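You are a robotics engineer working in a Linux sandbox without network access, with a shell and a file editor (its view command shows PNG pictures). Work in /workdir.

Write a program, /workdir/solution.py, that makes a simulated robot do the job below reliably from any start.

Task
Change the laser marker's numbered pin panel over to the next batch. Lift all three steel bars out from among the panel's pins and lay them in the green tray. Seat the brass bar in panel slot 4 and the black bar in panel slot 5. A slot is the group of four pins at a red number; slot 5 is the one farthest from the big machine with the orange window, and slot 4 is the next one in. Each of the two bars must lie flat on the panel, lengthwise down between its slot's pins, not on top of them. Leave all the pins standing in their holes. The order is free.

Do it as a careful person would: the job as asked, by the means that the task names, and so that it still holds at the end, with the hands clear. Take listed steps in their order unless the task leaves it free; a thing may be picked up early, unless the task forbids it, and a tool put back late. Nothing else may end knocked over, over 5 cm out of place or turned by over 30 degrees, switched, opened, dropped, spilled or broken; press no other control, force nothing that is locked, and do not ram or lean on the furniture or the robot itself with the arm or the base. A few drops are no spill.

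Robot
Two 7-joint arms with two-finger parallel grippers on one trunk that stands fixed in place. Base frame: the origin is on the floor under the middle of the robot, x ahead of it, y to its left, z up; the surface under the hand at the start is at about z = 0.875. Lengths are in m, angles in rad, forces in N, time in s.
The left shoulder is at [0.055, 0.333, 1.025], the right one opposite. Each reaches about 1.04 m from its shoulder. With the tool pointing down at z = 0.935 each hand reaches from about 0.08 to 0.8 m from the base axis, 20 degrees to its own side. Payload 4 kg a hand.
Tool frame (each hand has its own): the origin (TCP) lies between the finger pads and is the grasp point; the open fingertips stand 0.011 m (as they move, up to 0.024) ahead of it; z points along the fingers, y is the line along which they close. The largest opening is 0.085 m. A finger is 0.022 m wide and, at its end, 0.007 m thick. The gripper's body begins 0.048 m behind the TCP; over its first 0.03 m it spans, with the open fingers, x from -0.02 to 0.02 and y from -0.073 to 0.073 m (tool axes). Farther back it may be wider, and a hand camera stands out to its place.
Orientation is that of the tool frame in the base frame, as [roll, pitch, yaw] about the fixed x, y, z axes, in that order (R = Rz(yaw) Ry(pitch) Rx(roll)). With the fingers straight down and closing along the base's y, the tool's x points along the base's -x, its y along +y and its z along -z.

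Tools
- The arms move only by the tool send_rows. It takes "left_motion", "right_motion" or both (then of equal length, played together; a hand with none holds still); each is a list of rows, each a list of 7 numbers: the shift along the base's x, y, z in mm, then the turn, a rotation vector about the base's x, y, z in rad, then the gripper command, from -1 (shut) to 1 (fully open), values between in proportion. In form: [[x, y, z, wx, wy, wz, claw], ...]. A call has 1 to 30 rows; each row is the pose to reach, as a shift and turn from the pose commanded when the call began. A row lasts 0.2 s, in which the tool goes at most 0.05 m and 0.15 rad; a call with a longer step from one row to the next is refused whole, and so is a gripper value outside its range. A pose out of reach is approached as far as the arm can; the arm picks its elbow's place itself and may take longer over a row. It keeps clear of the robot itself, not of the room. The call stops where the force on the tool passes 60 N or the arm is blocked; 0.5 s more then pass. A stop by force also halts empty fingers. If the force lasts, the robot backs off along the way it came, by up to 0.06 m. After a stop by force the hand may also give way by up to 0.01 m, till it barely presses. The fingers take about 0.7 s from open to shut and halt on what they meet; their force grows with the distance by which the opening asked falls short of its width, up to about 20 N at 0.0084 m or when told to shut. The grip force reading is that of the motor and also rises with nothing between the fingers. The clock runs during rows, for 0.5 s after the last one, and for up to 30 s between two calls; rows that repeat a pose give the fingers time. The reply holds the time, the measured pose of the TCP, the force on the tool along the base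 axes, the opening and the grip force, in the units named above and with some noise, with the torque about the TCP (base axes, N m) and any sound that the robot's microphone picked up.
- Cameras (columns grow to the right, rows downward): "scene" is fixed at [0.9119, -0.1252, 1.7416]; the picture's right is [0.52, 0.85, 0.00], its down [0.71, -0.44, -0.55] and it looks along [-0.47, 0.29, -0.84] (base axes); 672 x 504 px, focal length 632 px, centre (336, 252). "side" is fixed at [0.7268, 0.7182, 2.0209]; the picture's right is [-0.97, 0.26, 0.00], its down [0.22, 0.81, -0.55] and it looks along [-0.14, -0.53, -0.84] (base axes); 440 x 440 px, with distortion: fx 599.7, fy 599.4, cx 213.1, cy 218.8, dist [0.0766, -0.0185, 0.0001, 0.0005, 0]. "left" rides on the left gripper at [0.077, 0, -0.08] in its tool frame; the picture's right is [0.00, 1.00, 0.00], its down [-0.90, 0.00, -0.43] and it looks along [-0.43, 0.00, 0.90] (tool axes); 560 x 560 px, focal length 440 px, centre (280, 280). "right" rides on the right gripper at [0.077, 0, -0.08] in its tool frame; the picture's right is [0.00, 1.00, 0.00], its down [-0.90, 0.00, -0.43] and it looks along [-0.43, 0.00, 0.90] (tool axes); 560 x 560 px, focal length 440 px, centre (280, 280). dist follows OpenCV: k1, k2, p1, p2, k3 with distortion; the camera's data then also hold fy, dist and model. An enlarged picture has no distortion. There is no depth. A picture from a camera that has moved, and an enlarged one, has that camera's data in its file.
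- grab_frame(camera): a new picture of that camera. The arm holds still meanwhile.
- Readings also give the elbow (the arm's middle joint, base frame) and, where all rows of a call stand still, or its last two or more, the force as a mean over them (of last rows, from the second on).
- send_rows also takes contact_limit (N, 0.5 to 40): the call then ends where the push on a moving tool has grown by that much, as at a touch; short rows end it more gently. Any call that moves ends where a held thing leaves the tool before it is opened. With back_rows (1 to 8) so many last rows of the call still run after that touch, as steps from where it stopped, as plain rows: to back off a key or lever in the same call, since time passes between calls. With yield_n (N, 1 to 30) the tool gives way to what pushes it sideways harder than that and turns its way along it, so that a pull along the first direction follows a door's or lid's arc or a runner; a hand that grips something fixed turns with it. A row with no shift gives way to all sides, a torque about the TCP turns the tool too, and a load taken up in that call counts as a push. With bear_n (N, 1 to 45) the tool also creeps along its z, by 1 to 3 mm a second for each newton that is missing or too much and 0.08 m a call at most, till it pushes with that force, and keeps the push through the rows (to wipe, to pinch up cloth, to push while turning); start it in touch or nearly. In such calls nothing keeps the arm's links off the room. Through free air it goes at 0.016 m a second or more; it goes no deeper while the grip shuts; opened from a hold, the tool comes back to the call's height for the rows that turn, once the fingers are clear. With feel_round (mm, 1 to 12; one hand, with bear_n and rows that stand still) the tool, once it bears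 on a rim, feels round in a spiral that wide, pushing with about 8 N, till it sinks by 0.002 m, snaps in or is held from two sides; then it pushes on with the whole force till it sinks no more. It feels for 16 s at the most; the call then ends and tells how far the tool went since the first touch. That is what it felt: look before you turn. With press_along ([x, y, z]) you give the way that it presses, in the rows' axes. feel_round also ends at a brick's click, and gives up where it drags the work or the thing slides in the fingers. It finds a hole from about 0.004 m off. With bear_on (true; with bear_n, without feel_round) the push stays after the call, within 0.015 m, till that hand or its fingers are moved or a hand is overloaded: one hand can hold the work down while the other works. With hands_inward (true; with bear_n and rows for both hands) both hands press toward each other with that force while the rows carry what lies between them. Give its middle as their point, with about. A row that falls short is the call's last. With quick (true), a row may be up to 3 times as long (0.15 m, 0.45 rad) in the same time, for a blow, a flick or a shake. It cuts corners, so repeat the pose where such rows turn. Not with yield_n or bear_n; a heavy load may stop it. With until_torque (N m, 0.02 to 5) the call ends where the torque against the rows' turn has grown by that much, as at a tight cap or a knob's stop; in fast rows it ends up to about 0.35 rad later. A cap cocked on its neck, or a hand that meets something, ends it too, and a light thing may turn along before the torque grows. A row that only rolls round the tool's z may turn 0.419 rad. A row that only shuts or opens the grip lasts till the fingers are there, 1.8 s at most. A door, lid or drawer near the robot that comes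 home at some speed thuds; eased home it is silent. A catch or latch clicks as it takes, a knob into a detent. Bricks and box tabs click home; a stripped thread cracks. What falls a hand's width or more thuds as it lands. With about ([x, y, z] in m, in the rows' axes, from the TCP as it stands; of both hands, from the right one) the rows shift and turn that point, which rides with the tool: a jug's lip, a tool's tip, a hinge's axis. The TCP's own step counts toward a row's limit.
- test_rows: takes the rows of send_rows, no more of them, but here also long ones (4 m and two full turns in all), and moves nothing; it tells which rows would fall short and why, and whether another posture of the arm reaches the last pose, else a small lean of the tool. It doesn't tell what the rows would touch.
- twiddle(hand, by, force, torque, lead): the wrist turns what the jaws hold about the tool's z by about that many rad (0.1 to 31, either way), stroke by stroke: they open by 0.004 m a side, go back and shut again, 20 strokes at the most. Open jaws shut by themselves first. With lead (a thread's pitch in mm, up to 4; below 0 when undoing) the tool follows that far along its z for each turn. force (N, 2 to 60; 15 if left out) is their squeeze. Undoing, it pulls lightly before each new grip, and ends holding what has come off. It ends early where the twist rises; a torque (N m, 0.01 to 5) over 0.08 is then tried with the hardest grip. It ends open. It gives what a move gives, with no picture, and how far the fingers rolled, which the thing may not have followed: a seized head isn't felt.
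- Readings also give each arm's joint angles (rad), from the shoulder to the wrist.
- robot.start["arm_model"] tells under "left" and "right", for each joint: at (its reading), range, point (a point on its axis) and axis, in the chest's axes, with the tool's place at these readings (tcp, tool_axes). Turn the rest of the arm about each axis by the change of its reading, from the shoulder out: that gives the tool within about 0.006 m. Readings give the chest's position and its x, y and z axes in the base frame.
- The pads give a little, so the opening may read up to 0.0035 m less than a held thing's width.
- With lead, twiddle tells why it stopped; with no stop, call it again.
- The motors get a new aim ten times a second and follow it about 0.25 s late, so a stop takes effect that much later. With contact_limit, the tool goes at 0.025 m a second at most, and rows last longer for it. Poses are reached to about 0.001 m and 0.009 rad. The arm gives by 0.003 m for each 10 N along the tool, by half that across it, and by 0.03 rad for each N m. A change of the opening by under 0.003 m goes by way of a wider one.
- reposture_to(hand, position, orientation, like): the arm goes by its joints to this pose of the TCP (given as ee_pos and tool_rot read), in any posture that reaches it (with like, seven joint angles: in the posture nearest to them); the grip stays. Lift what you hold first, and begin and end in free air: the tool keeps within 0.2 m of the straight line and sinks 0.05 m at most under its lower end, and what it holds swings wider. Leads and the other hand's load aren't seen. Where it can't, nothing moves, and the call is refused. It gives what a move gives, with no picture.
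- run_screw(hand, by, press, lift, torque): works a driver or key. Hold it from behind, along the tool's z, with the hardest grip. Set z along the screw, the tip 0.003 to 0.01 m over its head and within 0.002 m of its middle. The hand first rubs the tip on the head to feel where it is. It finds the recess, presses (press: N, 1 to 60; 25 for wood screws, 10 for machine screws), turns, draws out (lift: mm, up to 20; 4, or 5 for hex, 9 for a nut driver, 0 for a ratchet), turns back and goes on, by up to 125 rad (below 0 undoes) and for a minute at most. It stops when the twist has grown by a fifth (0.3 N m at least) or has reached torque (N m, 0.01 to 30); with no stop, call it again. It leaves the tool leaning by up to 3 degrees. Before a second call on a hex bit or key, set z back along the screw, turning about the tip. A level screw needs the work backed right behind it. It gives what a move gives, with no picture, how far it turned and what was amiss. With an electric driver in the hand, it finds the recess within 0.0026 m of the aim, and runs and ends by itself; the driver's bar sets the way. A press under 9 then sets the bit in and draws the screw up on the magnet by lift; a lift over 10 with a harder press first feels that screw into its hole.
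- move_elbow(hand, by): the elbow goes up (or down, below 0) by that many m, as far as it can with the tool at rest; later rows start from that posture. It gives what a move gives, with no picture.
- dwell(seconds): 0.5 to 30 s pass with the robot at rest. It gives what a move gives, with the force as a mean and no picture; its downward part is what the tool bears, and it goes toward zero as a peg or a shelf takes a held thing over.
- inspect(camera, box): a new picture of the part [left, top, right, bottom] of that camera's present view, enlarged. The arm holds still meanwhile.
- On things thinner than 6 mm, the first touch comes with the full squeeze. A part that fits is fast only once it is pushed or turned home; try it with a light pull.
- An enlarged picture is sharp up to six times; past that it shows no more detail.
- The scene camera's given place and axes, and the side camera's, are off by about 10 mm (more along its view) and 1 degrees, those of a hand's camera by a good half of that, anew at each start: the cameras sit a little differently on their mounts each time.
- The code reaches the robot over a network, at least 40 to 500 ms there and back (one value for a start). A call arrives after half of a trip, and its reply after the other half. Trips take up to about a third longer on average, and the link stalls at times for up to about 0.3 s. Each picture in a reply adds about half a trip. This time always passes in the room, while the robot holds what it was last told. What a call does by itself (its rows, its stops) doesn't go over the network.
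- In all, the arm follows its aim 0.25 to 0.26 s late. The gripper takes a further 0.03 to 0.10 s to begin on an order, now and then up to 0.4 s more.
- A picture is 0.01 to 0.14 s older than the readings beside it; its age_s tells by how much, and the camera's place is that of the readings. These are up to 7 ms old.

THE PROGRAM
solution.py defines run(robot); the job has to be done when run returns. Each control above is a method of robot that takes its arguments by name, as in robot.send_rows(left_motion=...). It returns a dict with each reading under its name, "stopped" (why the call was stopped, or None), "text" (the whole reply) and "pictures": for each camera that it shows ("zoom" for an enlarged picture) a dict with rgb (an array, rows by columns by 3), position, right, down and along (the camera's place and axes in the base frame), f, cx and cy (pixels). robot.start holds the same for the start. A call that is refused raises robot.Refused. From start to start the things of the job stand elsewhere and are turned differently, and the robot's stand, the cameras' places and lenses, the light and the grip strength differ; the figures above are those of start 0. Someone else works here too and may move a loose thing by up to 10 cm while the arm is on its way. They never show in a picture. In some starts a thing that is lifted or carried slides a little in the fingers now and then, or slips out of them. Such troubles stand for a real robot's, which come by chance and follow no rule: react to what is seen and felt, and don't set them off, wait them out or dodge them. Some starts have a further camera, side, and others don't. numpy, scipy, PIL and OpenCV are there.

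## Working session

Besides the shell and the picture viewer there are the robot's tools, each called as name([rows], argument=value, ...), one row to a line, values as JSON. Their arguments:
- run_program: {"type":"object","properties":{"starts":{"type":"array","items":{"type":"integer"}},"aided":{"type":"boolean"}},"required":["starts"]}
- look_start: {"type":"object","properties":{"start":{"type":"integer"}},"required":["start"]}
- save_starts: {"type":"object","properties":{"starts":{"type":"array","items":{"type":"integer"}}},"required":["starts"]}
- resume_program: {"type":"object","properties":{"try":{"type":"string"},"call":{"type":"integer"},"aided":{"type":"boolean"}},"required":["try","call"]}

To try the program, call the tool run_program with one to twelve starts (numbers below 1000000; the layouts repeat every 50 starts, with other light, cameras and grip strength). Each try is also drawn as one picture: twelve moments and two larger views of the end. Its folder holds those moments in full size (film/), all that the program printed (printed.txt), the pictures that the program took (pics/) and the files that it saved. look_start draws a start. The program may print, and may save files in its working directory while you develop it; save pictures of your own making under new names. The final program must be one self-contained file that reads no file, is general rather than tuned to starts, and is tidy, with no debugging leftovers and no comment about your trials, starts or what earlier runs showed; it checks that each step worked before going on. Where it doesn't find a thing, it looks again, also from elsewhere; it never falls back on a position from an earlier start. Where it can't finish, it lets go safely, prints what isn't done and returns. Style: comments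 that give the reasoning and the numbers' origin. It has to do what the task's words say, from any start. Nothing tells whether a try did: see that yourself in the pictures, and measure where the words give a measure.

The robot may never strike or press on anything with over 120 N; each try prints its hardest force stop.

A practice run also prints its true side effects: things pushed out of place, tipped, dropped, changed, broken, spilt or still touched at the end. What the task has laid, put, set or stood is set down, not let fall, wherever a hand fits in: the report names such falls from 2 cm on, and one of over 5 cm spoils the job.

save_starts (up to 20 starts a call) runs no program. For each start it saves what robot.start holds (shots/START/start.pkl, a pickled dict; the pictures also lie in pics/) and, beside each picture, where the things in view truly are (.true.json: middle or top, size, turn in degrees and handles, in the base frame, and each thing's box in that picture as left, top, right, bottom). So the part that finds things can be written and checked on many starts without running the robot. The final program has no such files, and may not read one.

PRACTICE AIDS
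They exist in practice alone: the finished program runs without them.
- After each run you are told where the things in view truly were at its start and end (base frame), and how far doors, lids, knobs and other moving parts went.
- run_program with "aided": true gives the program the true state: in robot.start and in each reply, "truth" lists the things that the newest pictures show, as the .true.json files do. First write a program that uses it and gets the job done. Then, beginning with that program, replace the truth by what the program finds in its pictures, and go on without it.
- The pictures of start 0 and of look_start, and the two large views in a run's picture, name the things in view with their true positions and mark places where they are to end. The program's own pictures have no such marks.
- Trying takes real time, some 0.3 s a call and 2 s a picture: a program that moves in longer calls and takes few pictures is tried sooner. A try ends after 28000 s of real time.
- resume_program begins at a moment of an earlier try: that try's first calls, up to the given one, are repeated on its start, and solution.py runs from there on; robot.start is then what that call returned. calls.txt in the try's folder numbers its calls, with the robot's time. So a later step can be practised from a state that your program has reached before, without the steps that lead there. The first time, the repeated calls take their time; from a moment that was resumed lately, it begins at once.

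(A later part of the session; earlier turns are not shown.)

```bash
cd /workdir && ls && wc -l src/* && cat src/00_head.py src/10_geometry.py src/20_camera.py
```

```text
build.sh
dev
lib.py
m1.png
m2.png
pics
runs
shots
solution.py
src
start0
summ.py
   57 src/00_head.py
  128 src/10_geometry.py
   60 src/20_camera.py
  112 src/30_panel.py
  174 src/40_things.py
  108 src/50_arm.py
  176 src/60_plan.py
  341 src/70_job.py
 1156 total
"""Change the laser marker's pin panel over to the next batch."""
import itertools
from typing import NamedTuple

import cv2
import numpy as np
from scipy.optimize import least_squares
from scipy.spatial.transform import Rotation

UP = np.array([0.0, 0.0, 1.0])
DEG = np.pi / 180

# The hand, in tool axes.
TIP = 0.0247                                # nearly shut fingertips, found by touch
CORNER = np.array([-0.011, 0.0, TIP])       # their lowest corner when the hand leans
CAMERA = np.array([0.077, 0.0, -0.08])
CAMERA_LEAN = np.arcsin(0.43)               # at this lean the camera looks straight down
WIDEST = 0.085

# The right arm, from the robot's arm model.
SHOULDER = np.array([0.06, -0.33, 1.025])
WRIST = 0.3095                              # from the wrist joint to the TCP
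STRETCH = (0.33, 0.728)                     # shoulder to wrist; the links add up to 0.735
HEADINGS = (-55 * DEG, 140 * DEG)           # well within the last joint's range

# The parts, as measured in calibrated pictures.
BAR_LENGTH, BAR_WIDTH, BAR_THICKNESS = 0.070, 0.013, 0.006
BAR_AREA = (-BAR_LENGTH / 2, BAR_LENGTH / 2, -BAR_WIDTH / 2, BAR_WIDTH / 2)
TRAY_AREA = (-0.095, 0.095, -0.050, 0.050)
TRAY_HEIGHT, TRAY_WALL = 0.012, 0.004       # the floor is as thick as the wall

# The station's shape, measured the same way, in the panel's frame: the origin is on the
# panel in the middle of slot 3, x runs along the slots away from their red numbers, and
# y points to slot 5. Where the station stands is found anew in every run.
SLOT_PITCH = 0.07155
SLOTS = {n: np.array([0.0, (n - 3) * SLOT_PITCH, 0.0]) for n in range(1, 6)}
PINS = np.array([slot + [x, y, 0] for slot in SLOTS.values()
                 for x in (-0.0262, 0.0262) for y in (-0.0107, 0.0107)])
PIN_RADIUS, PIN_HEIGHT = 0.003, 0.009
HOLES = np.array([slot + [x, y, 0] for slot in SLOTS.values()
                  for x in (-0.1358, -0.0817) for y in (-0.0107, 0.0107)])
SCREWS = np.array([[-0.1448, -0.1098, 0], [-0.1448, -0.0015, 0], [-0.1448, 0.1068, 0],
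                   [0.0328, -0.1098, 0], [0.0328, 0.1068, 0]])
NUMBERS = np.array([slot + [-0.0587, -0.0014, 0] for slot in SLOTS.values()])
PANEL_AREA, PANEL_CORNER = (-0.171, 0.062, -0.178, 0.175), 0.030
PANEL_HEIGHT = 0.087                        # above the table
TABLE_AREA = (-0.515, 0.070, -0.228, 0.220)
KNOB, KNOB_RADIUS = np.array([-0.379, -0.142, 0.004 - PANEL_HEIGHT]), 0.018
MACHINE_Y = -0.36                           # beyond its low ledge the machine rises
TABLE_Z = 0.875                             # from the task; only a first guess

# The job.
COUNTS = {"steel": 3, "brass": 1, "black": 1}
GOAL_SLOTS = {"brass": 4, "black": 5}
TRAVEL = 0.030                              # over the panel; clears a bar that lies on pins
HOVER = 0.025                               # over a floor; clears a bar on its narrow side
TOUCH = 3.0                                 # N; three times the force sensor's noise


# ---------------------------------------------------------------- geometry

def ahead(heading):
    """The level unit vector of a heading."""
    return np.array([np.cos(heading), np.sin(heading), 0.0])


def wrap(angle, period=2 * np.pi):
    return (angle + period / 2) % period - period / 2


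def at_height(point, z):
    return np.array([point[0], point[1], z])


def level_distance(a, b):
    return float(np.hypot(a[0] - b[0], a[1] - b[1]))


def inside(points, area, margin=0.0):
    """Whether points lie in area = (x min, x max, y min, y max), shrunk by margin."""
    x, y = points[..., 0], points[..., 1]
    return ((x > area[0] + margin) & (x < area[1] - margin)
            & (y > area[2] + margin) & (y < area[3] - margin))


def outline(area, heights, spacing, radius=0.0):
    """Points round an area with corners of that radius, once at each height."""
    x0, x1, y0, y1 = np.add(area, [radius, -radius, radius, -radius])
    corners = np.array([[x1, y1], [x0, y1], [x0, y0], [x1, y0]])
    ring = []
    for k, corner in enumerate(corners):
        turns = np.linspace(k, k + 1, int(2 * radius / spacing) + 2) * np.pi / 2
        arc = corner + radius * np.column_stack([np.cos(turns), np.sin(turns)])
        side = corners[(k + 1) % 4] - corner
        steps = np.linspace(0, 1, int(np.linalg.norm(side) / spacing) + 2)
        ring += [arc, arc[-1] + steps[:, None] * side]
    ring = np.vstack(ring)
    return np.vstack([np.column_stack([ring, np.full(len(ring), z)]) for z in heights])


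def box_corners(box):
    """The eight corners of box = (x min, x max, y min, y max, z min, z max)."""
    return np.array(list(itertools.product(*np.reshape(box, (3, 2)))))


class Frame:
    """A level frame in the base frame: x along its heading, z up."""

    def __init__(self, origin, heading):
        self.origin = np.array(origin, float)
        self.heading = float(heading)
        self.axes = np.column_stack([ahead(heading), ahead(heading + np.pi / 2), UP])

    def to_base(self, points):
        return np.asarray(points, float) @ self.axes.T + self.origin

    def to_local(self, points):
        return (np.asarray(points, float) - self.origin) @ self.axes

    def moved(self, shift, turn=0.0):
        """The frame shifted along its own axes, then turned."""
        return Frame(self.to_base(shift), self.heading + turn)

    def lines_up(self, other, distance, turn):
        """Whether two bars on these frames would lie alike, either end first."""
        return (level_distance(self.origin, other.origin) < distance
                and abs(wrap(self.heading - other.heading, np.pi)) < turn)


def tip_reach(opening):
    """How far the fingertips stand ahead of the TCP. They swing on links of 57.5 mm,
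    which gives the data sheet's 11 mm when open and TIP when nearly shut."""
    link = 0.0575
    return TIP - link + np.sqrt(link ** 2 - (opening / 2 - 0.0057) ** 2)


def hand_boxes(opening):
    """The hand as boxes in tool axes, for y >= 0 (it is symmetric). Fingers and body
    follow the data sheet; the rest is measured in side views of the hand."""
    half, tip = opening / 2, tip_reach(opening)
    return np.array([
        [-0.011, 0.011, half, half + 0.007, tip - 0.008, tip],             # fingertip
        [-0.011, 0.011, half, half + 0.013, tip - 0.038, tip - 0.008],     # finger
        [-0.014, 0.014, half, half + 0.020, tip - 0.046, tip - 0.038],     # its root
        [-0.016, 0.016, half, half + 0.036, tip - 0.068, tip - 0.046],     # its links
        [-0.020, 0.020, 0.0, 0.065 + 0.1 * opening, -0.090, -0.048],       # body
        [-0.046, 0.046, 0.0, 0.046, -0.320, -0.075],                       # wrist
        [-0.062, -0.030, 0.0, 0.022, -0.110, -0.068],                      # plug housing
        [0.040, 0.112, 0.0, 0.022, -0.122, -0.070],                        # camera
        [0.040, 0.098, 0.0, 0.048, -0.182, -0.138]])                       # wrist sensor


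class Pose(NamedTuple):
    """A pose of the hand. The fingers close level and at right angles to the heading;
    they lean from straight down towards the heading, with the camera on the upper side.
    point is where their lowest corners meet when they are shut."""
    point: np.ndarray
    heading: float
    lean: float

    @property
    def axes(self):
        forward = ahead(self.heading)
        x = np.cos(self.lean) * forward + np.sin(self.lean) * UP
        z = np.sin(self.lean) * forward - np.cos(self.lean) * UP
        return np.column_stack([x, ahead(self.heading - np.pi / 2), z])

    @property
    def tcp(self):
        return self.point - self.axes @ CORNER

    def shifted(self, shift):
        return self._replace(point=self.point + shift)

    def at(self, z):
        return self._replace(point=at_height(self.point, z))

    def towards(self, other, share):
        return Pose(*(a + share * (b - a) for a, b in zip(self, other)))


def camera_pose(place, heading, lean):
    """The pose that puts the hand camera at a place."""
    axes = Pose(place, heading, lean).axes
    return Pose(place + axes @ (CORNER - CAMERA), heading, lean)


# ---------------------------------------------------------------- pictures

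class View:
    """A picture from the hand camera. mount is how the camera really sits against its
    given place: a shift and a rotation vector, both in the camera's axes."""

    def __init__(self, picture, opening, mount):
        self.rgb = np.asarray(picture["rgb"], np.float32)
        self.focal = picture["f"]
        self.centre = np.array([picture["cx"], picture["cy"]]) - 0.5    # as pixel indices
        self.given_place = np.array(picture["position"], float)
        self.given_axes = np.column_stack([picture[k] for k in ("right", "down", "along")])
        self.set_mount(mount)
        self.free = np.ones(self.rgb.shape[:2], np.float32)     # 0 where something is in the way
        sin, cos = np.sin(CAMERA_LEAN), np.cos(CAMERA_LEAN)
        camera_in_tool = np.array([[0, -cos, -sin], [1, 0, 0], [0, -sin, cos]])
        for finger, side in itertools.product(hand_boxes(opening)[:4], (1, -1)):
            corners = (box_corners(finger) * [1, side, 1] - CAMERA) @ camera_in_tool
            self.hide(self.given_place + corners @ self.given_axes.T)

    def set_mount(self, mount):
        self.place = self.given_place + self.given_axes @ mount[:3]
        self.axes = self.given_axes @ Rotation.from_rotvec(mount[3:]).as_matrix()

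    def project(self, points):
        seen = (points - self.place) @ self.axes
        return seen[..., :2] / np.maximum(seen[..., 2:], 1e-3) * self.focal + self.centre

    def on_level(self, pixels, z):
        """Where the rays through these pixels meet the height z."""
        flat = (np.reshape(pixels, (-1, 2)) - self.centre) / self.focal
        rays = np.column_stack([flat, np.ones(len(flat))]) @ self.axes.T
        return self.place + rays * (z - self.place[2]) / np.minimum(rays[:, 2:], -1e-3)

    def hide(self, corners):
        """Leave out what a body with these corners covers, and 5 px round it."""
        if np.all((corners - self.place) @ self.axes[:, 2] > 0.02):
            hull = cv2.convexHull(self.project(corners).astype(np.int32))
            cv2.fillConvexPoly(self.free, hull, 0)
            cv2.polylines(self.free, [hull], True, 0, 10)

    def from_above(self, image, frame, area, scale):
        """An image of this view redrawn on a frame's level, as if seen from straight
        above: columns along x, rows along y, scale metres a pixel."""
        size = [int(round((area[k + 1] - area[k]) / scale)) + 1 for k in (0, 2)]
        first = frame.to_base([area[0], area[2], 0]) - self.place
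        seen = self.axes.T @ np.column_stack([frame.axes[:, :2] * scale, first])
        lens = np.array([[self.focal, 0, self.centre[0]], [0, self.focal, self.centre[1]],
                         [0, 0, 1]])
        return cv2.warpPerspective(image, lens @ seen, size,
                                   flags=cv2.INTER_LINEAR | cv2.WARP_INVERSE_MAP)

    def shows(self, points):
        """Which of the points are in the picture and not behind a finger."""
        column, row = np.round(self.project(points)).astype(int).T
        rows, columns = self.free.shape
        within = (column >= 4) & (column < columns - 4) & (row >= 4) & (row < rows - 4)
        return within & (self.free[row % rows, column % columns] > 0)
```

```bash
cd /workdir && cat src/30_panel.py src/40_things.py
```

```text
# ---------------------------------------------------------------- finding the panel

def dark_spots(view):
    """The centres of small round dark spots, in pixels. The panel's empty holes stay
    under 0.3 of their surroundings' brightness in any light, unlike its shiny pins."""
    grey = view.rgb.mean(axis=2)
    wider_than_a_hole = cv2.getStructuringElement(cv2.MORPH_ELLIPSE, (31, 31))
    ground = cv2.morphologyEx(cv2.GaussianBlur(grey, (0, 0), 1), cv2.MORPH_CLOSE,
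                              wider_than_a_hole)
    ratio = grey / np.maximum(ground, 1)
    count, labels, stats, _ = cv2.connectedComponentsWithStats((ratio < 0.6).astype(np.uint8))
    spots = []
    for label in range(1, count):
        x, y, width, height, size = stats[label]
        if not 8 <= size <= 500 or max(width, height) > 1.7 * min(width, height):
            continue
        if size < 0.6 * width * height or min(x, y) < 3:
            continue
        window = np.s_[y - 2:y + height + 2, x - 2:x + width + 2]
        if ratio[window].shape != (height + 4, width + 4) or view.free[window].min() < 1:
            continue
        # Weighting the blurred rim by its darkness gives the centre to about 0.1 px.
        blob = cv2.dilate((labels[window] == label).astype(np.uint8), np.ones((3, 3), np.uint8))
        weight = np.clip((0.8 - ratio[window]) / 0.4, 0, 1) * blob
        rows, columns = np.mgrid[window]
        spots.append([np.average(columns, weights=weight), np.average(rows, weights=weight)])
    return np.reshape(spots, (-1, 2))


def red_discs(view):
    """The centres of red patches, in pixels. Glare pales the numbers' discs to pink, so
    redness counts from 0.12 above the picture's own colour cast."""
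    red, green, _ = cv2.GaussianBlur(view.rgb, (0, 0), 1).transpose(2, 0, 1)
    redness = (red - green) / (red + 10)
    mask = (redness > np.median(redness) + 0.12).astype(np.uint8)
    contours, _ = cv2.findContours(mask, cv2.RETR_EXTERNAL, cv2.CHAIN_APPROX_NONE)
    circles = [cv2.minEnclosingCircle(c)[0] for c in contours if cv2.contourArea(c) > 100]
    return np.reshape(circles, (-1, 2))


def nearest(points, others):
    """For each point the index of the nearest of the others, and how far off that is."""
    if len(others) == 0:
        return np.zeros(len(points), int), np.full(len(points), np.inf)
    distances = np.linalg.norm(points[:, None, :2] - others[None, :, :2], axis=2)
    return distances.argmin(axis=1), distances.min(axis=1)


def match_panel(view, z, expected=None):
    """Lay the panel's pattern over the spots of a view. Returns the panel's frame, the
    holes that were seen and their pixels, or None. The pattern repeats from slot to slot,
    so without an expected frame nearly all of it has to be in view."""
    pixels = dark_spots(view)
    spots, discs = view.on_level(pixels, z), view.on_level(red_discs(view), z)
    pair = HOLES[1] - HOLES[0]
    best, best_score = None, 0
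    for first, second in itertools.permutations(spots, 2):
        if abs(level_distance(first, second) - pair[1]) > 0.003:
            continue
        heading = np.arctan2(*(second - first)[1::-1]) - np.pi / 2
        for hole in HOLES[::2]:
            frame = Frame(first - Frame([0, 0, 0], heading).to_base(hole), heading)
            if expected is not None and (level_distance(frame.origin, expected.origin) > 0.03
                                         or abs(wrap(heading - expected.heading)) > 10 * DEG):
                continue
            score = ((nearest(frame.to_base(np.vstack([HOLES, SCREWS])), spots)[1] < 0.006).sum()
                     + 2 * (nearest(frame.to_base(NUMBERS), discs)[1] < 0.008).sum())
            if score > best_score:
                best, best_score = frame, score
    if best is None:
        return None
    # One pair gives the heading only roughly: refit it to all the holes that matched.
    for _ in range(2):
        index, distance = nearest(best.to_base(HOLES), spots)
        seen = distance < 0.007
        if seen.sum() < 4:
            return None
        model, found = HOLES[seen], spots[index[seen]]
        as_complex = [(p - p.mean(axis=0)) @ [1, 1j, 0] for p in (model, found)]
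        heading = np.angle(np.vdot(*as_complex))
        best = Frame((found - Frame([0, 0, 0], heading).to_base(model)).mean(axis=0), heading)
    # 17 holes can't be had from four slots' worth of the pattern.
    numbers = (nearest(best.to_base(NUMBERS), discs)[1] < 0.008).sum()
    if numbers < 1 or seen.sum() < (17 if expected is None else 4):
        return None
    return best, model, pixels[index[seen]]


def calibrate(sightings, panel):
    """Fit the camera's mount and the panel's frame to (view, holes, pixels) taken from
    different sides. Returns both and the median error in pixels."""
    def errors(values):
        frame = Frame(values[6:9], values[9])
        parts = []
        for view, holes, pixels in sightings:
            view.set_mount(values[:6])
            parts.append((view.project(frame.to_base(holes)) - pixels).ravel())
        # The mount is known to about 6 mm and 0.01 rad: a weak pull keeps the fit sane.
        return np.concatenate(parts + [values[:6] / 0.02])

    first = np.r_[np.zeros(6), panel.origin, panel.heading]
    values = least_squares(errors, first, loss="soft_l1", f_scale=0.5, x_scale=0.001).x
    return values[:6], Frame(values[6:9], values[9]), np.median(np.abs(errors(values)[:-6]))


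def empty_holes(view, places):
    """At which of the places a hole is seen with no pin in it."""
    grey = cv2.GaussianBlur(view.rgb.mean(axis=2), (0, 0), 2)
    column, row = np.clip(np.round(view.project(places)).astype(int), 0, len(grey) - 1).T
    return view.shows(places) & (grey[row, column] < 0.2 * np.percentile(grey, 80))


# ---------------------------------------------------------------- finding bars and tray

LEAST_RATING = 0.2      # bars rate 0.3 to 0.7; rims, shadows and rows of pins under 0.15
FREE_TABLE = (TABLE_AREA[0], PANEL_AREA[0] + 0.005, *TABLE_AREA[2:])
TRAY_RANGE = np.add(TABLE_AREA, [-0.08, 0.08, -0.08, 0.08])     # it may overhang the table


class Bar(NamedTuple):
    kind: str           # "steel", "brass" or "black"
    frame: Frame        # under its middle, on what it lies on; x runs along the bar
    rating: float       # how clearly it was seen, up to 1


def sweep(image, rate, turns):
    """rate(image, turn) rates each pixel as the middle of a thing that lies along the
    rows. Try it at all turns; returns each pixel's best rating and the turn for that."""
    size = np.array(image.shape[1::-1])
    side = int(np.hypot(*size)) + 1
    best, best_turn = np.full(size[::-1], -np.inf), np.zeros(size[::-1])
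    for turn in turns:
        warp = cv2.getRotationMatrix2D(tuple(size / 2), turn / DEG, 1)
        warp[:, 2] += (side - size) // 2
        rating = rate(cv2.warpAffine(image, warp, (side, side)), turn)
        rating = cv2.warpAffine(rating, warp, tuple(size),
                                flags=cv2.INTER_LINEAR | cv2.WARP_INVERSE_MAP)
        best_turn[rating > best] = turn
        best = np.maximum(best, rating)
    return best, best_turn


def pixel_places(image, area, scale):
    """For each pixel of a top view of the area, its place on the level."""
    rows, columns = np.indices(image.shape)
    return np.dstack([area[0] + columns * scale, area[2] + rows * scale, 0 * rows])


def peak(ratings, turns, level, area, scale):
    """The frame on the level that a sweep rated best, and its rating."""
    row, column = np.unravel_index(ratings.argmax(), ratings.shape)
    origin = level.to_base([area[0] + column * scale, area[2] + row * scale, 0])
    return Frame(origin, level.heading + turns[row, column]), float(ratings[row, column])


def edge_field(view, level, area, scale, masked):
    """The edges on a level, seen from above: for each pixel how clear an edge it is (0 to
    1) and that times the cosine and sine of twice its normal's angle. Steel mirrors the
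    room and may be darker or lighter than its ground, so only the size of a step counts."""
    logs = np.log(view.rgb + 12)
    # Taking off a blurred copy removes soft shadows and leaves the steps.
    fine = cv2.GaussianBlur(logs, (0, 0), 0.6) - cv2.GaussianBlur(logs, (0, 0), 2.5)
    top = view.from_above(fine, level, area, scale / 2)
    pixel = (view.place[2] - level.origin[2]) / view.focal
    dx, dy = (cv2.Sobel(top, -1, *order, scale=pixel / (4 * scale)) for order in ((1, 0), (0, 1)))
    cosine, sine = (dx * dx - dy * dy).mean(axis=2), (2 * dx * dy).mean(axis=2)
    square = np.hypot(cosine, sine)
    visible = view.free if masked else np.ones_like(view.free)
    known = cv2.erode(view.from_above(visible, level, area, scale / 2), np.ones((5, 5))) > 0.99
    # A change of 1.2 % from one camera pixel to the next counts half: grain stays below.
    return cv2.pyrDown(np.dstack([square, cosine, sine]) * (known / (square + 0.012 ** 2))[..., None])


def sweep_for_bars(view, level, area, scale, turns, masked=True):
    """Rate the places on a level as the middle of a bar's upper face: two long edges that
    end together, and an edge across at the ends. Seen aslant, or lying on its narrow
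    side, a bar shows other widths than its own."""
    def mean(image, length, width):
        return cv2.blur(image, (int(round(length / scale)) | 1, int(round(width / scale)) | 1))

    def either_side(image, distance, axis):
        return [np.roll(image, sign * int(round(distance / scale)), axis) for sign in (1, -1)]

    def rate(field, turn):
        clear, cosine, sine = cv2.split(field)
        across = cosine * float(np.cos(2 * turn)) + sine * float(np.sin(2 * turn))
        sides = cv2.GaussianBlur(np.maximum(-3 * across - 2 * clear, 0), (0, 0), 0.6)
        ends = cv2.GaussianBlur(np.maximum(2 * across - clear, 0), (0, 0), 0.001 / scale)
        ends = sum(either_side(ends, BAR_LENGTH / 2, 1)) / 2
        thirds = mean(sides, 0.022, 0)
        edge = np.minimum(thirds, np.minimum(*either_side(thirds, 0.023, 1)))
        edge -= sum(either_side(mean(sides, 0.012, 0), 0.044, 1)) / 2
        ratings = [np.minimum(*either_side(edge, width / 2, 0)) * mean(ends, 0, width - 0.002)
                   for width in (BAR_THICKNESS, 0.010, BAR_WIDTH, 0.016)]
        return np.sqrt(np.maximum(np.max(ratings, axis=0), 0)) - mean(sides, 0.060, 0) / 2

    return sweep(edge_field(view, level, area, scale, masked), rate, turns)


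def measure_bar(view, expected, masked=True):
    """The frame of the bar within 8 mm and 8 degrees of an expected one, or None."""
    level = expected.moved(BAR_THICKNESS * UP)
    area, scale = (-0.055, 0.055, -0.022, 0.022), 0.00025
    ratings, turns = sweep_for_bars(view, level, area, scale, np.arange(-8, 8.1, 0.5) * DEG, masked)
    ratings[np.linalg.norm(pixel_places(ratings, area, scale), axis=2) > 0.008] = 0
    frame, rating = peak(ratings, turns, level, area, scale)
    return frame.moved(-BAR_THICKNESS * UP) if rating > LEAST_RATING else None


def kind_of(view, face):
    """Tell a bar's kind by its upper face, against the white of table and panel. Brass
    shows at most 0.6 as much blue as red. The black bar reaches 0.44 of white in glare,
    and steel falls to 0.55 where it mirrors nothing bright. None for the tray's green."""
    strip = view.from_above(view.rgb, face, (-0.03, 0.03, -0.002, 0.002), 0.001)
    white = np.percentile(view.rgb.reshape(-1, 3), 80, axis=0)
    red, green, blue = np.median(strip.reshape(-1, 3), axis=0) / white
    if green > 1.3 * red:
        return None
    return "brass" if blue < 0.75 * red else "black" if green < 0.45 else "steel"


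def find_bars(view, floor, area):
    """The bars that lie in an area of a floor."""
    level, scale, border = floor.moved(BAR_THICKNESS * UP), 0.001, 0.045
    area = np.add(area, [-border, border, -border, border])
    ratings, turns = sweep_for_bars(view, level, area, scale, np.arange(0, 180, 4) * DEG)
    places = pixel_places(ratings, area, scale)
    ratings[~inside(places, area, border)] = 0
    bars = []
    while ratings.max() > LEAST_RATING:
        face, rating = peak(ratings, turns, level, area, scale)
        ratings[inside(face.to_local(level.to_base(places)), BAR_AREA, -0.004)] = 0
        kind = kind_of(view, face)
        if kind:
            bars.append(Bar(kind, face.moved(-BAR_THICKNESS * UP), rating))
    return bars


def likeliest(seen):
    """Each bar once, from its clearest sighting, and no more of a kind than there are.
    Glare only ever lightens, so a bar that looked black in any view is the black one."""
    bars = []
    for bar in sorted(seen, key=lambda bar: -bar.rating):
        if any(bar.frame.lines_up(other.frame, 0.010, 20 * DEG) for other in bars):
            continue
        if any(other.kind == "black" and bar.frame.lines_up(other.frame, 0.004, 8 * DEG)
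               for other in seen):
            bar = bar._replace(kind="black")
        if sum(other.kind == bar.kind for other in bars) < COUNTS[bar.kind]:
            bars.append(bar)
    return bars


def green_from_above(view, level, area, scale):
    """A top view that is 1 where the tray's green shows, -1 elsewhere, 0 where unseen."""
    red, green, blue = cv2.split(cv2.GaussianBlur(view.rgb, (0, 0), 1))
    is_green = green - np.maximum(red, blue) > 0.15 * green + 3
    signed = np.where(is_green, view.free, -view.free)
    return view.from_above(signed, level, area, scale)


def find_tray(views, table):
    """The tray's frame on the table, or None. At half the tray's height its outline is
    wider than the tray by the same on all sides, so the middle comes out right."""
    level, scale = table.moved(TRAY_HEIGHT / 2 * UP), 0.002
    green = np.sign(sum(green_from_above(view, level, TRAY_RANGE, scale) for view in views))
    # Bars that lie in the tray hide its green: close gaps of up to 20 mm.
    green[cv2.morphologyEx(green, cv2.MORPH_CLOSE, np.ones((11, 11), np.uint8)) > 0] = 1
    size = tuple(int(2 * TRAY_AREA[k] / scale) | 1 for k in (1, 3))
    ratings, turns = sweep(cv2.GaussianBlur(green, (0, 0), 2),
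                           lambda image, _: cv2.blur(image, size), np.arange(0, 180, 1.5) * DEG)
    frame, rating = peak(ratings, turns, level, TRAY_RANGE, scale)
    # The blur leaves 0.9 for a tray in full view.
    return frame.moved(-TRAY_HEIGHT / 2 * UP) if rating > 0.7 else None


def tray_has_moved(view, table, tray):
    """Whether over 3 square cm of a view disagree with where the tray should be."""
    level, scale = table.moved(TRAY_HEIGHT / 2 * UP), 0.002
    green = green_from_above(view, level, TRAY_RANGE, scale)
    places = tray.to_local(level.to_base(pixel_places(green, TRAY_RANGE, scale)))
    wrong = ((green < -0.5) & inside(places, TRAY_AREA, 0.005)
             | (green > 0.5) & ~inside(places, TRAY_AREA, -0.008))
    return wrong.sum() * scale ** 2 > 3e-4
```

```bash
cd /workdir && cat src/50_arm.py src/60_plan.py
```

```text
# ---------------------------------------------------------------- moving

class Setback(Exception):
    """A step did not work. The job goes on from a fresh look at the station."""


def wrist_of(pose):
    return pose.tcp - WRIST * pose.axes[:, 2]


def stretch(pose):
    """How far the right arm's wrist is from its shoulder."""
    return float(np.linalg.norm(wrist_of(pose) - SHOULDER))


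def within_reach(pose):
    """The pose, shifted level by as little as puts it in easy reach."""
    arm = wrist_of(pose) - SHOULDER
    level = np.hypot(arm[0], arm[1])
    length = np.clip(stretch(pose), STRETCH[0] + 0.04, STRETCH[1] - 0.015)
    wanted = np.sqrt(max(length ** 2 - arm[2] ** 2, 0.04))
    return pose.shifted(at_height(arm, 0) * (wanted / level - 1))


class Arm:
    """One arm, with its latest readings."""

    def __init__(self, robot, side):
        self.robot, self.side = robot, side
        self.claw = 1.0
        self.pose = Pose(None, np.pi, 0.0)      # only to count the heading on from
        self._read(robot.start)

    def _read(self, reply):
        self.tcp = np.array(reply[f"{self.side}_ee_pos"])
        self.axes = Rotation.from_euler("xyz", reply[f"{self.side}_tool_rot"]).as_matrix()
        self.opening = reply[f"{self.side}_opening"]
        self.joints = reply[f"{self.side}_joint angles"]
        heading = np.arctan2(self.axes[1, 1], self.axes[0, 1]) + np.pi / 2
        heading = self.pose.heading + wrap(heading - self.pose.heading)
        lean = np.arctan2(self.axes[:, 2] @ ahead(heading), -self.axes[2, 2])
        self.pose = Pose(self.tcp + self.axes @ CORNER, heading, lean)

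    def _path(self, poses, step, turn):
        """Poses along straight lines through the given ones, at most step and turn apart."""
        path = [self.pose]
        for goal in poses:
            start = path[-1]
            angle = np.hypot(goal.heading - start.heading, goal.lean - start.lean)
            way = np.linalg.norm(goal.point - start.point) + angle * np.linalg.norm(CORNER)
            count = int(max(way / step, angle / turn)) + 1
            path += [start.towards(goal, (k + 1) / count) for k in range(count)]
        return path[1:]

    def _rows(self, path):
        rows = [np.r_[(pose.tcp - self.tcp) * 1000,
                      Rotation.from_matrix(pose.axes @ self.axes.T).as_rotvec(), self.claw]
                for pose in path]
        return {f"{self.side}_motion": np.array(rows).tolist()}

    def _send(self, path, **options):
        """Run a path in calls of 24 rows, which turn by under half a turn each. Returns
        why it was stopped, if it was."""
        for k in range(0, len(path), 24):
            reply = self.robot.send_rows(**self._rows(path[k:k + 24]), **options)
            self._read(reply)
            if reply["stopped"] or any("out of reach" in key for key in reply):
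                return reply["stopped"] or "out of reach"
        return None

    def can_reach(self, *poses):
        reply = self.robot.test_rows(**self._rows(self._path(poses, 0.4, 0.6)[:30]))
        return not any("fall short" in key for key in reply)

    def move(self, *poses, step=0.03):
        """Go through the poses and come to rest at the last. A long move can end some
        millimetres off; a short one then makes up for it."""
        goal = poses[-1]
        for way in (poses, [goal], [goal]):
            stopped = self._send(self._path(way, step, 0.12) + [goal] * 2)
            if stopped:
                raise Setback(stopped)
            if np.linalg.norm(self.pose.point - goal.point) < 0.003:
                return
        raise Setback("the hand did not get there")

    def lower(self, goal):
        """Go down the vertical through the goal until something is touched, 10 mm below
        the goal at the latest. Returns how far above the goal that was."""
        way = [goal.at(self.pose.point[2] - 0.001), goal.shifted(-0.010 * UP)]
        stopped = self._send(self._path(way, 0.002, 0.03), contact_limit=TOUCH)
        if stopped is None or "force" not in stopped:
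            raise Setback(stopped or "nothing was there to touch")
        return self.pose.point[2] - goal.point[2]

    def set_opening(self, opening):
        claw = 2 * opening / WIDEST - 1
        if claw != self.claw:
            self.claw = claw
            self._send([self.pose] * 2)

    def reposture(self, pose, joints):
        """Go to a pose in the posture that is nearest to these joint angles."""
        self._read(self.robot.reposture_to(
            hand=self.side, position=pose.tcp.tolist(), like=joints,
            orientation=Rotation.from_matrix(pose.axes).as_euler("xyz").tolist()))


# ---------------------------------------------------------------- planning

class Grip(NamedTuple):
    """How the hand holds a bar."""
    turn: float         # the hand's heading against the bar's
    along: float        # from the bar's middle to the fingers
    lean: float
    width: float        # of what lies between the fingers
    opening: float      # on the way down and up

    def pose(self, frame):
        """The pose that holds a bar on this frame, the fingertips level with its underside."""
        heading = HEADINGS[0] + (frame.heading + self.turn - HEADINGS[0]) % (2 * np.pi)
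        pose = Pose(frame.to_base([self.along, 0, 0]), heading, self.lean)
        # The pads touch the bar in a triangle; this is how far its middle is from their corner.
        middle = BAR_THICKNESS * (1 / np.tan(self.lean) - np.tan(self.lean)) / 3
        return pose.shifted((TIP - tip_reach(self.width)) * pose.axes[:, 2]
                            - middle * ahead(heading))

    def frame(self, pose):
        """Where the bar is that this pose holds."""
        heading = pose.heading - self.turn
        return Frame(pose.point - self.pose(Frame([0, 0, 0], heading)).point, heading)

    def boxes(self):
        """The hand with all the room that its fingers sweep as they shut."""
        boxes = hand_boxes(self.opening)
        boxes[:4, 2] = (self.width - BAR_WIDTH + BAR_THICKNESS) / 2
        return boxes


# The best grips come first. The slots are only in reach with a lean of about 46 degrees,
# which also lets the fingers' corners in between the pins; less lean helps near the robot.
# A bar whose sides are blocked is taken by its ends.
LEANS = (46 * DEG, 50 * DEG, 25 * DEG, 12 * DEG)
GRIPS = ([Grip(turn, along, lean, BAR_WIDTH, opening)
          for along in (0, 0.008, -0.008, 0.016, -0.016, 0.024, -0.024)
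          for opening in (0.028, 0.020) for lean in LEANS for turn in (0, np.pi)]
         + [Grip(turn, 0, lean, BAR_LENGTH, 0.078)
            for lean in LEANS for turn in (np.pi / 2, -np.pi / 2)])


def fixtures():
    """Points on all that stands fast, in the panel's frame."""
    pin = outline(PIN_RADIUS * np.array([-1, 1, -1, 1]), [0.003, PIN_HEIGHT], 0.004, PIN_RADIUS)
    knob = outline(KNOB_RADIUS * np.array([-1, 1, -1, 1]), [0.004, 0.016], 0.005, KNOB_RADIUS)
    machine = itertools.product(np.arange(-0.9, 0.3, 0.03), [MACHINE_Y], np.arange(-0.09, 0.4, 0.03))
    return np.vstack([outline(PANEL_AREA, np.arange(0, -PANEL_HEIGHT, -0.016), 0.008, PANEL_CORNER),
                      *(np.unique(pin.round(5), axis=0) + place for place in PINS),
                      knob + KNOB, list(machine)])


def clearance(points, boxes):
    """The least distance from points to boxes that are mirrored in y, in the same axes."""
    points = np.column_stack([points[:, 0], np.abs(points[:, 1]), points[:, 2]])[:, None]
    beyond = np.maximum(np.maximum(boxes[:, ::2] - points, points - boxes[:, 1::2]), 0)
    return np.linalg.norm(beyond, axis=2).min()


def in_range(pose):
    """Whether the right arm takes a pose with ease, its wrist well ahead of the trunk."""
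    return (pose.heading < HEADINGS[1] and STRETCH[0] < stretch(pose) < STRETCH[1]
            and wrist_of(pose)[0] > 0.22)


class Station:
    """What is known about the station, and where the hand can go in it."""

    def __init__(self, panel):
        self.panel = panel
        self.table = panel.moved(-PANEL_HEIGHT * UP)
        self.fixtures = panel.to_base(fixtures())
        self.tray = None
        self.bars = []
        self.laid = []          # the frames at which bars were set down in their goals

    def slot(self, kind):
        return self.panel.moved(SLOTS[GOAL_SLOTS[kind]])

    def in_tray(self, frame, margin=0.0):
        """Whether a bar on this frame is within the tray's rim, by this margin."""
        corners = frame.to_base(box_corners(BAR_AREA + (0, 0)))
        return bool(self.tray and inside(self.tray.to_local(corners), TRAY_AREA, margin).all())

    def is_done(self, bar):
        """A bar that fell into its goal doesn't count: it may lie askew or on edge."""
        if not any(bar.frame.lines_up(frame, 0.007, 8 * DEG) for frame in self.laid):
            return False
        if bar.kind == "steel":
            return self.in_tray(bar.frame)
        return bar.frame.lines_up(self.slot(bar.kind), 0.006, 5 * DEG)

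    def pending(self):
        """The bars still to be moved. Those on the panel come first, to clear the slots."""
        return sorted((bar for bar in self.bars if not self.is_done(bar)),
                      key=lambda bar: (-round(bar.frame.origin[2] - self.panel.origin[2], 1),
                                       bar.kind != "steel"))

    def forget(self, bar):
        self.bars = [other for other in self.bars if other is not bar]
        self.laid = [frame for frame in self.laid if not frame.lines_up(bar.frame, 0.007, 8 * DEG)]

    def obstacles(self, without=None):
        points = [self.fixtures]
        if self.tray:
            for area in (TRAY_AREA, np.add(TRAY_AREA, TRAY_WALL * np.array([1, -1, 1, -1]))):
                points.append(self.tray.to_base(outline(area, [0.006, TRAY_HEIGHT], 0.004)))
        points += [bar.frame.to_base(outline(BAR_AREA, [0.002, 0.008], 0.004))
                   for bar in self.bars if bar is not without]
        return np.vstack(points)

    @staticmethod
    def hand_fits(grip, frame, obstacles, margin):
        pose = grip.pose(frame)
        return (in_range(pose) and in_range(pose.shifted(TRAVEL * UP))
                and clearance((obstacles - pose.tcp) @ pose.axes, grip.boxes()) > margin)

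    def fits(self, grip, frame, obstacles, margin):
        """Whether hand and bar both have room on this frame."""
        return (self.hand_fits(grip, frame, obstacles, margin)
                and clearance(frame.to_local(obstacles), np.array([BAR_AREA + (0, 0.02)])) > margin)

    def goal_places(self, bar, grip):
        """The frames in its goal at which this grip can set the bar down, best first."""
        obstacles = self.obstacles(without=bar)
        if bar.kind in GOAL_SLOTS:
            # The pins leave the bar only 1.2 mm a side.
            frame = self.slot(bar.kind).moved([0, 0, 0], -grip.turn)
            if (grip.width == BAR_WIDTH and self.hand_fits(grip, frame, obstacles, 0.003)
                    and self.fits(grip, frame, obstacles, 0.0005)):
                yield frame
        elif self.tray:
            def cost(frame):
                """Bars lie best across the tray and from its ends inwards, which leaves
                room for the others; the arm works best neither folded nor twisted."""
                x, y, _ = self.tray.to_local(frame.origin)
                pose = grip.pose(frame)
                return (abs(wrap(frame.heading - self.tray.heading - np.pi / 2, np.pi)) / (30 * DEG)
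                        + abs(y) / 0.03 - abs(x) / 0.05 + max(0.42 - stretch(pose), 0) / 0.04
                        + abs(pose.heading - 60 * DEG) / (60 * DEG))

            frames = [self.tray.moved([x, y, TRAY_WALL + 0.001], turn)
                      for x in np.linspace(-0.06, 0.06, 9) for y in np.linspace(-0.024, 0.024, 5)
                      for turn in np.arange(0, 360, 15) * DEG]
            frames = [frame for frame in frames if self.in_tray(frame, TRAY_WALL + 0.008)]
            for frame in sorted(frames, key=cost):
                if self.fits(grip, frame, obstacles, 0.006):
                    yield frame

    def spare_places(self, bar, grip):
        """Free places on the table, nearest first, from which the best grip can take the
        bar again and where there is room to tip it over."""
        obstacles = self.obstacles(without=bar)
        roomy = GRIPS[0]._replace(opening=0.070)
        frames = [self.table.moved([x, y, 0.001], turn)
                  for x in np.arange(TABLE_AREA[0] + 0.07, PANEL_AREA[0] - 0.04, 0.02)
                  for y in np.arange(TABLE_AREA[2] + 0.07, TABLE_AREA[3] - 0.07, 0.02)
                  for turn in (0, 45 * DEG, -45 * DEG)]
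        for frame in sorted(frames, key=lambda f: level_distance(f.origin, bar.frame.origin)):
            if self.in_tray(frame, -0.04) or not self.fits(roomy, frame, obstacles, 0.008):
                continue
            for turned in (frame, frame.moved([0, 0, 0], np.pi)):
                if self.fits(grip, turned, obstacles, 0.006):
                    yield turned

    def plans(self, bar):
        """Ways to move a bar, as grip and place, best first: straight to its goal if one
        grip suits both ends of the way, else to a spare place."""
        obstacles = self.obstacles(without=bar)
        for margin, places in itertools.product((0.004, 0.0015), (self.goal_places, self.spare_places)):
            for grip in GRIPS:
                if self.hand_fits(grip, bar.frame, obstacles, margin):
                    for place in itertools.islice(places(bar, grip), 1):
                        yield grip, place
```

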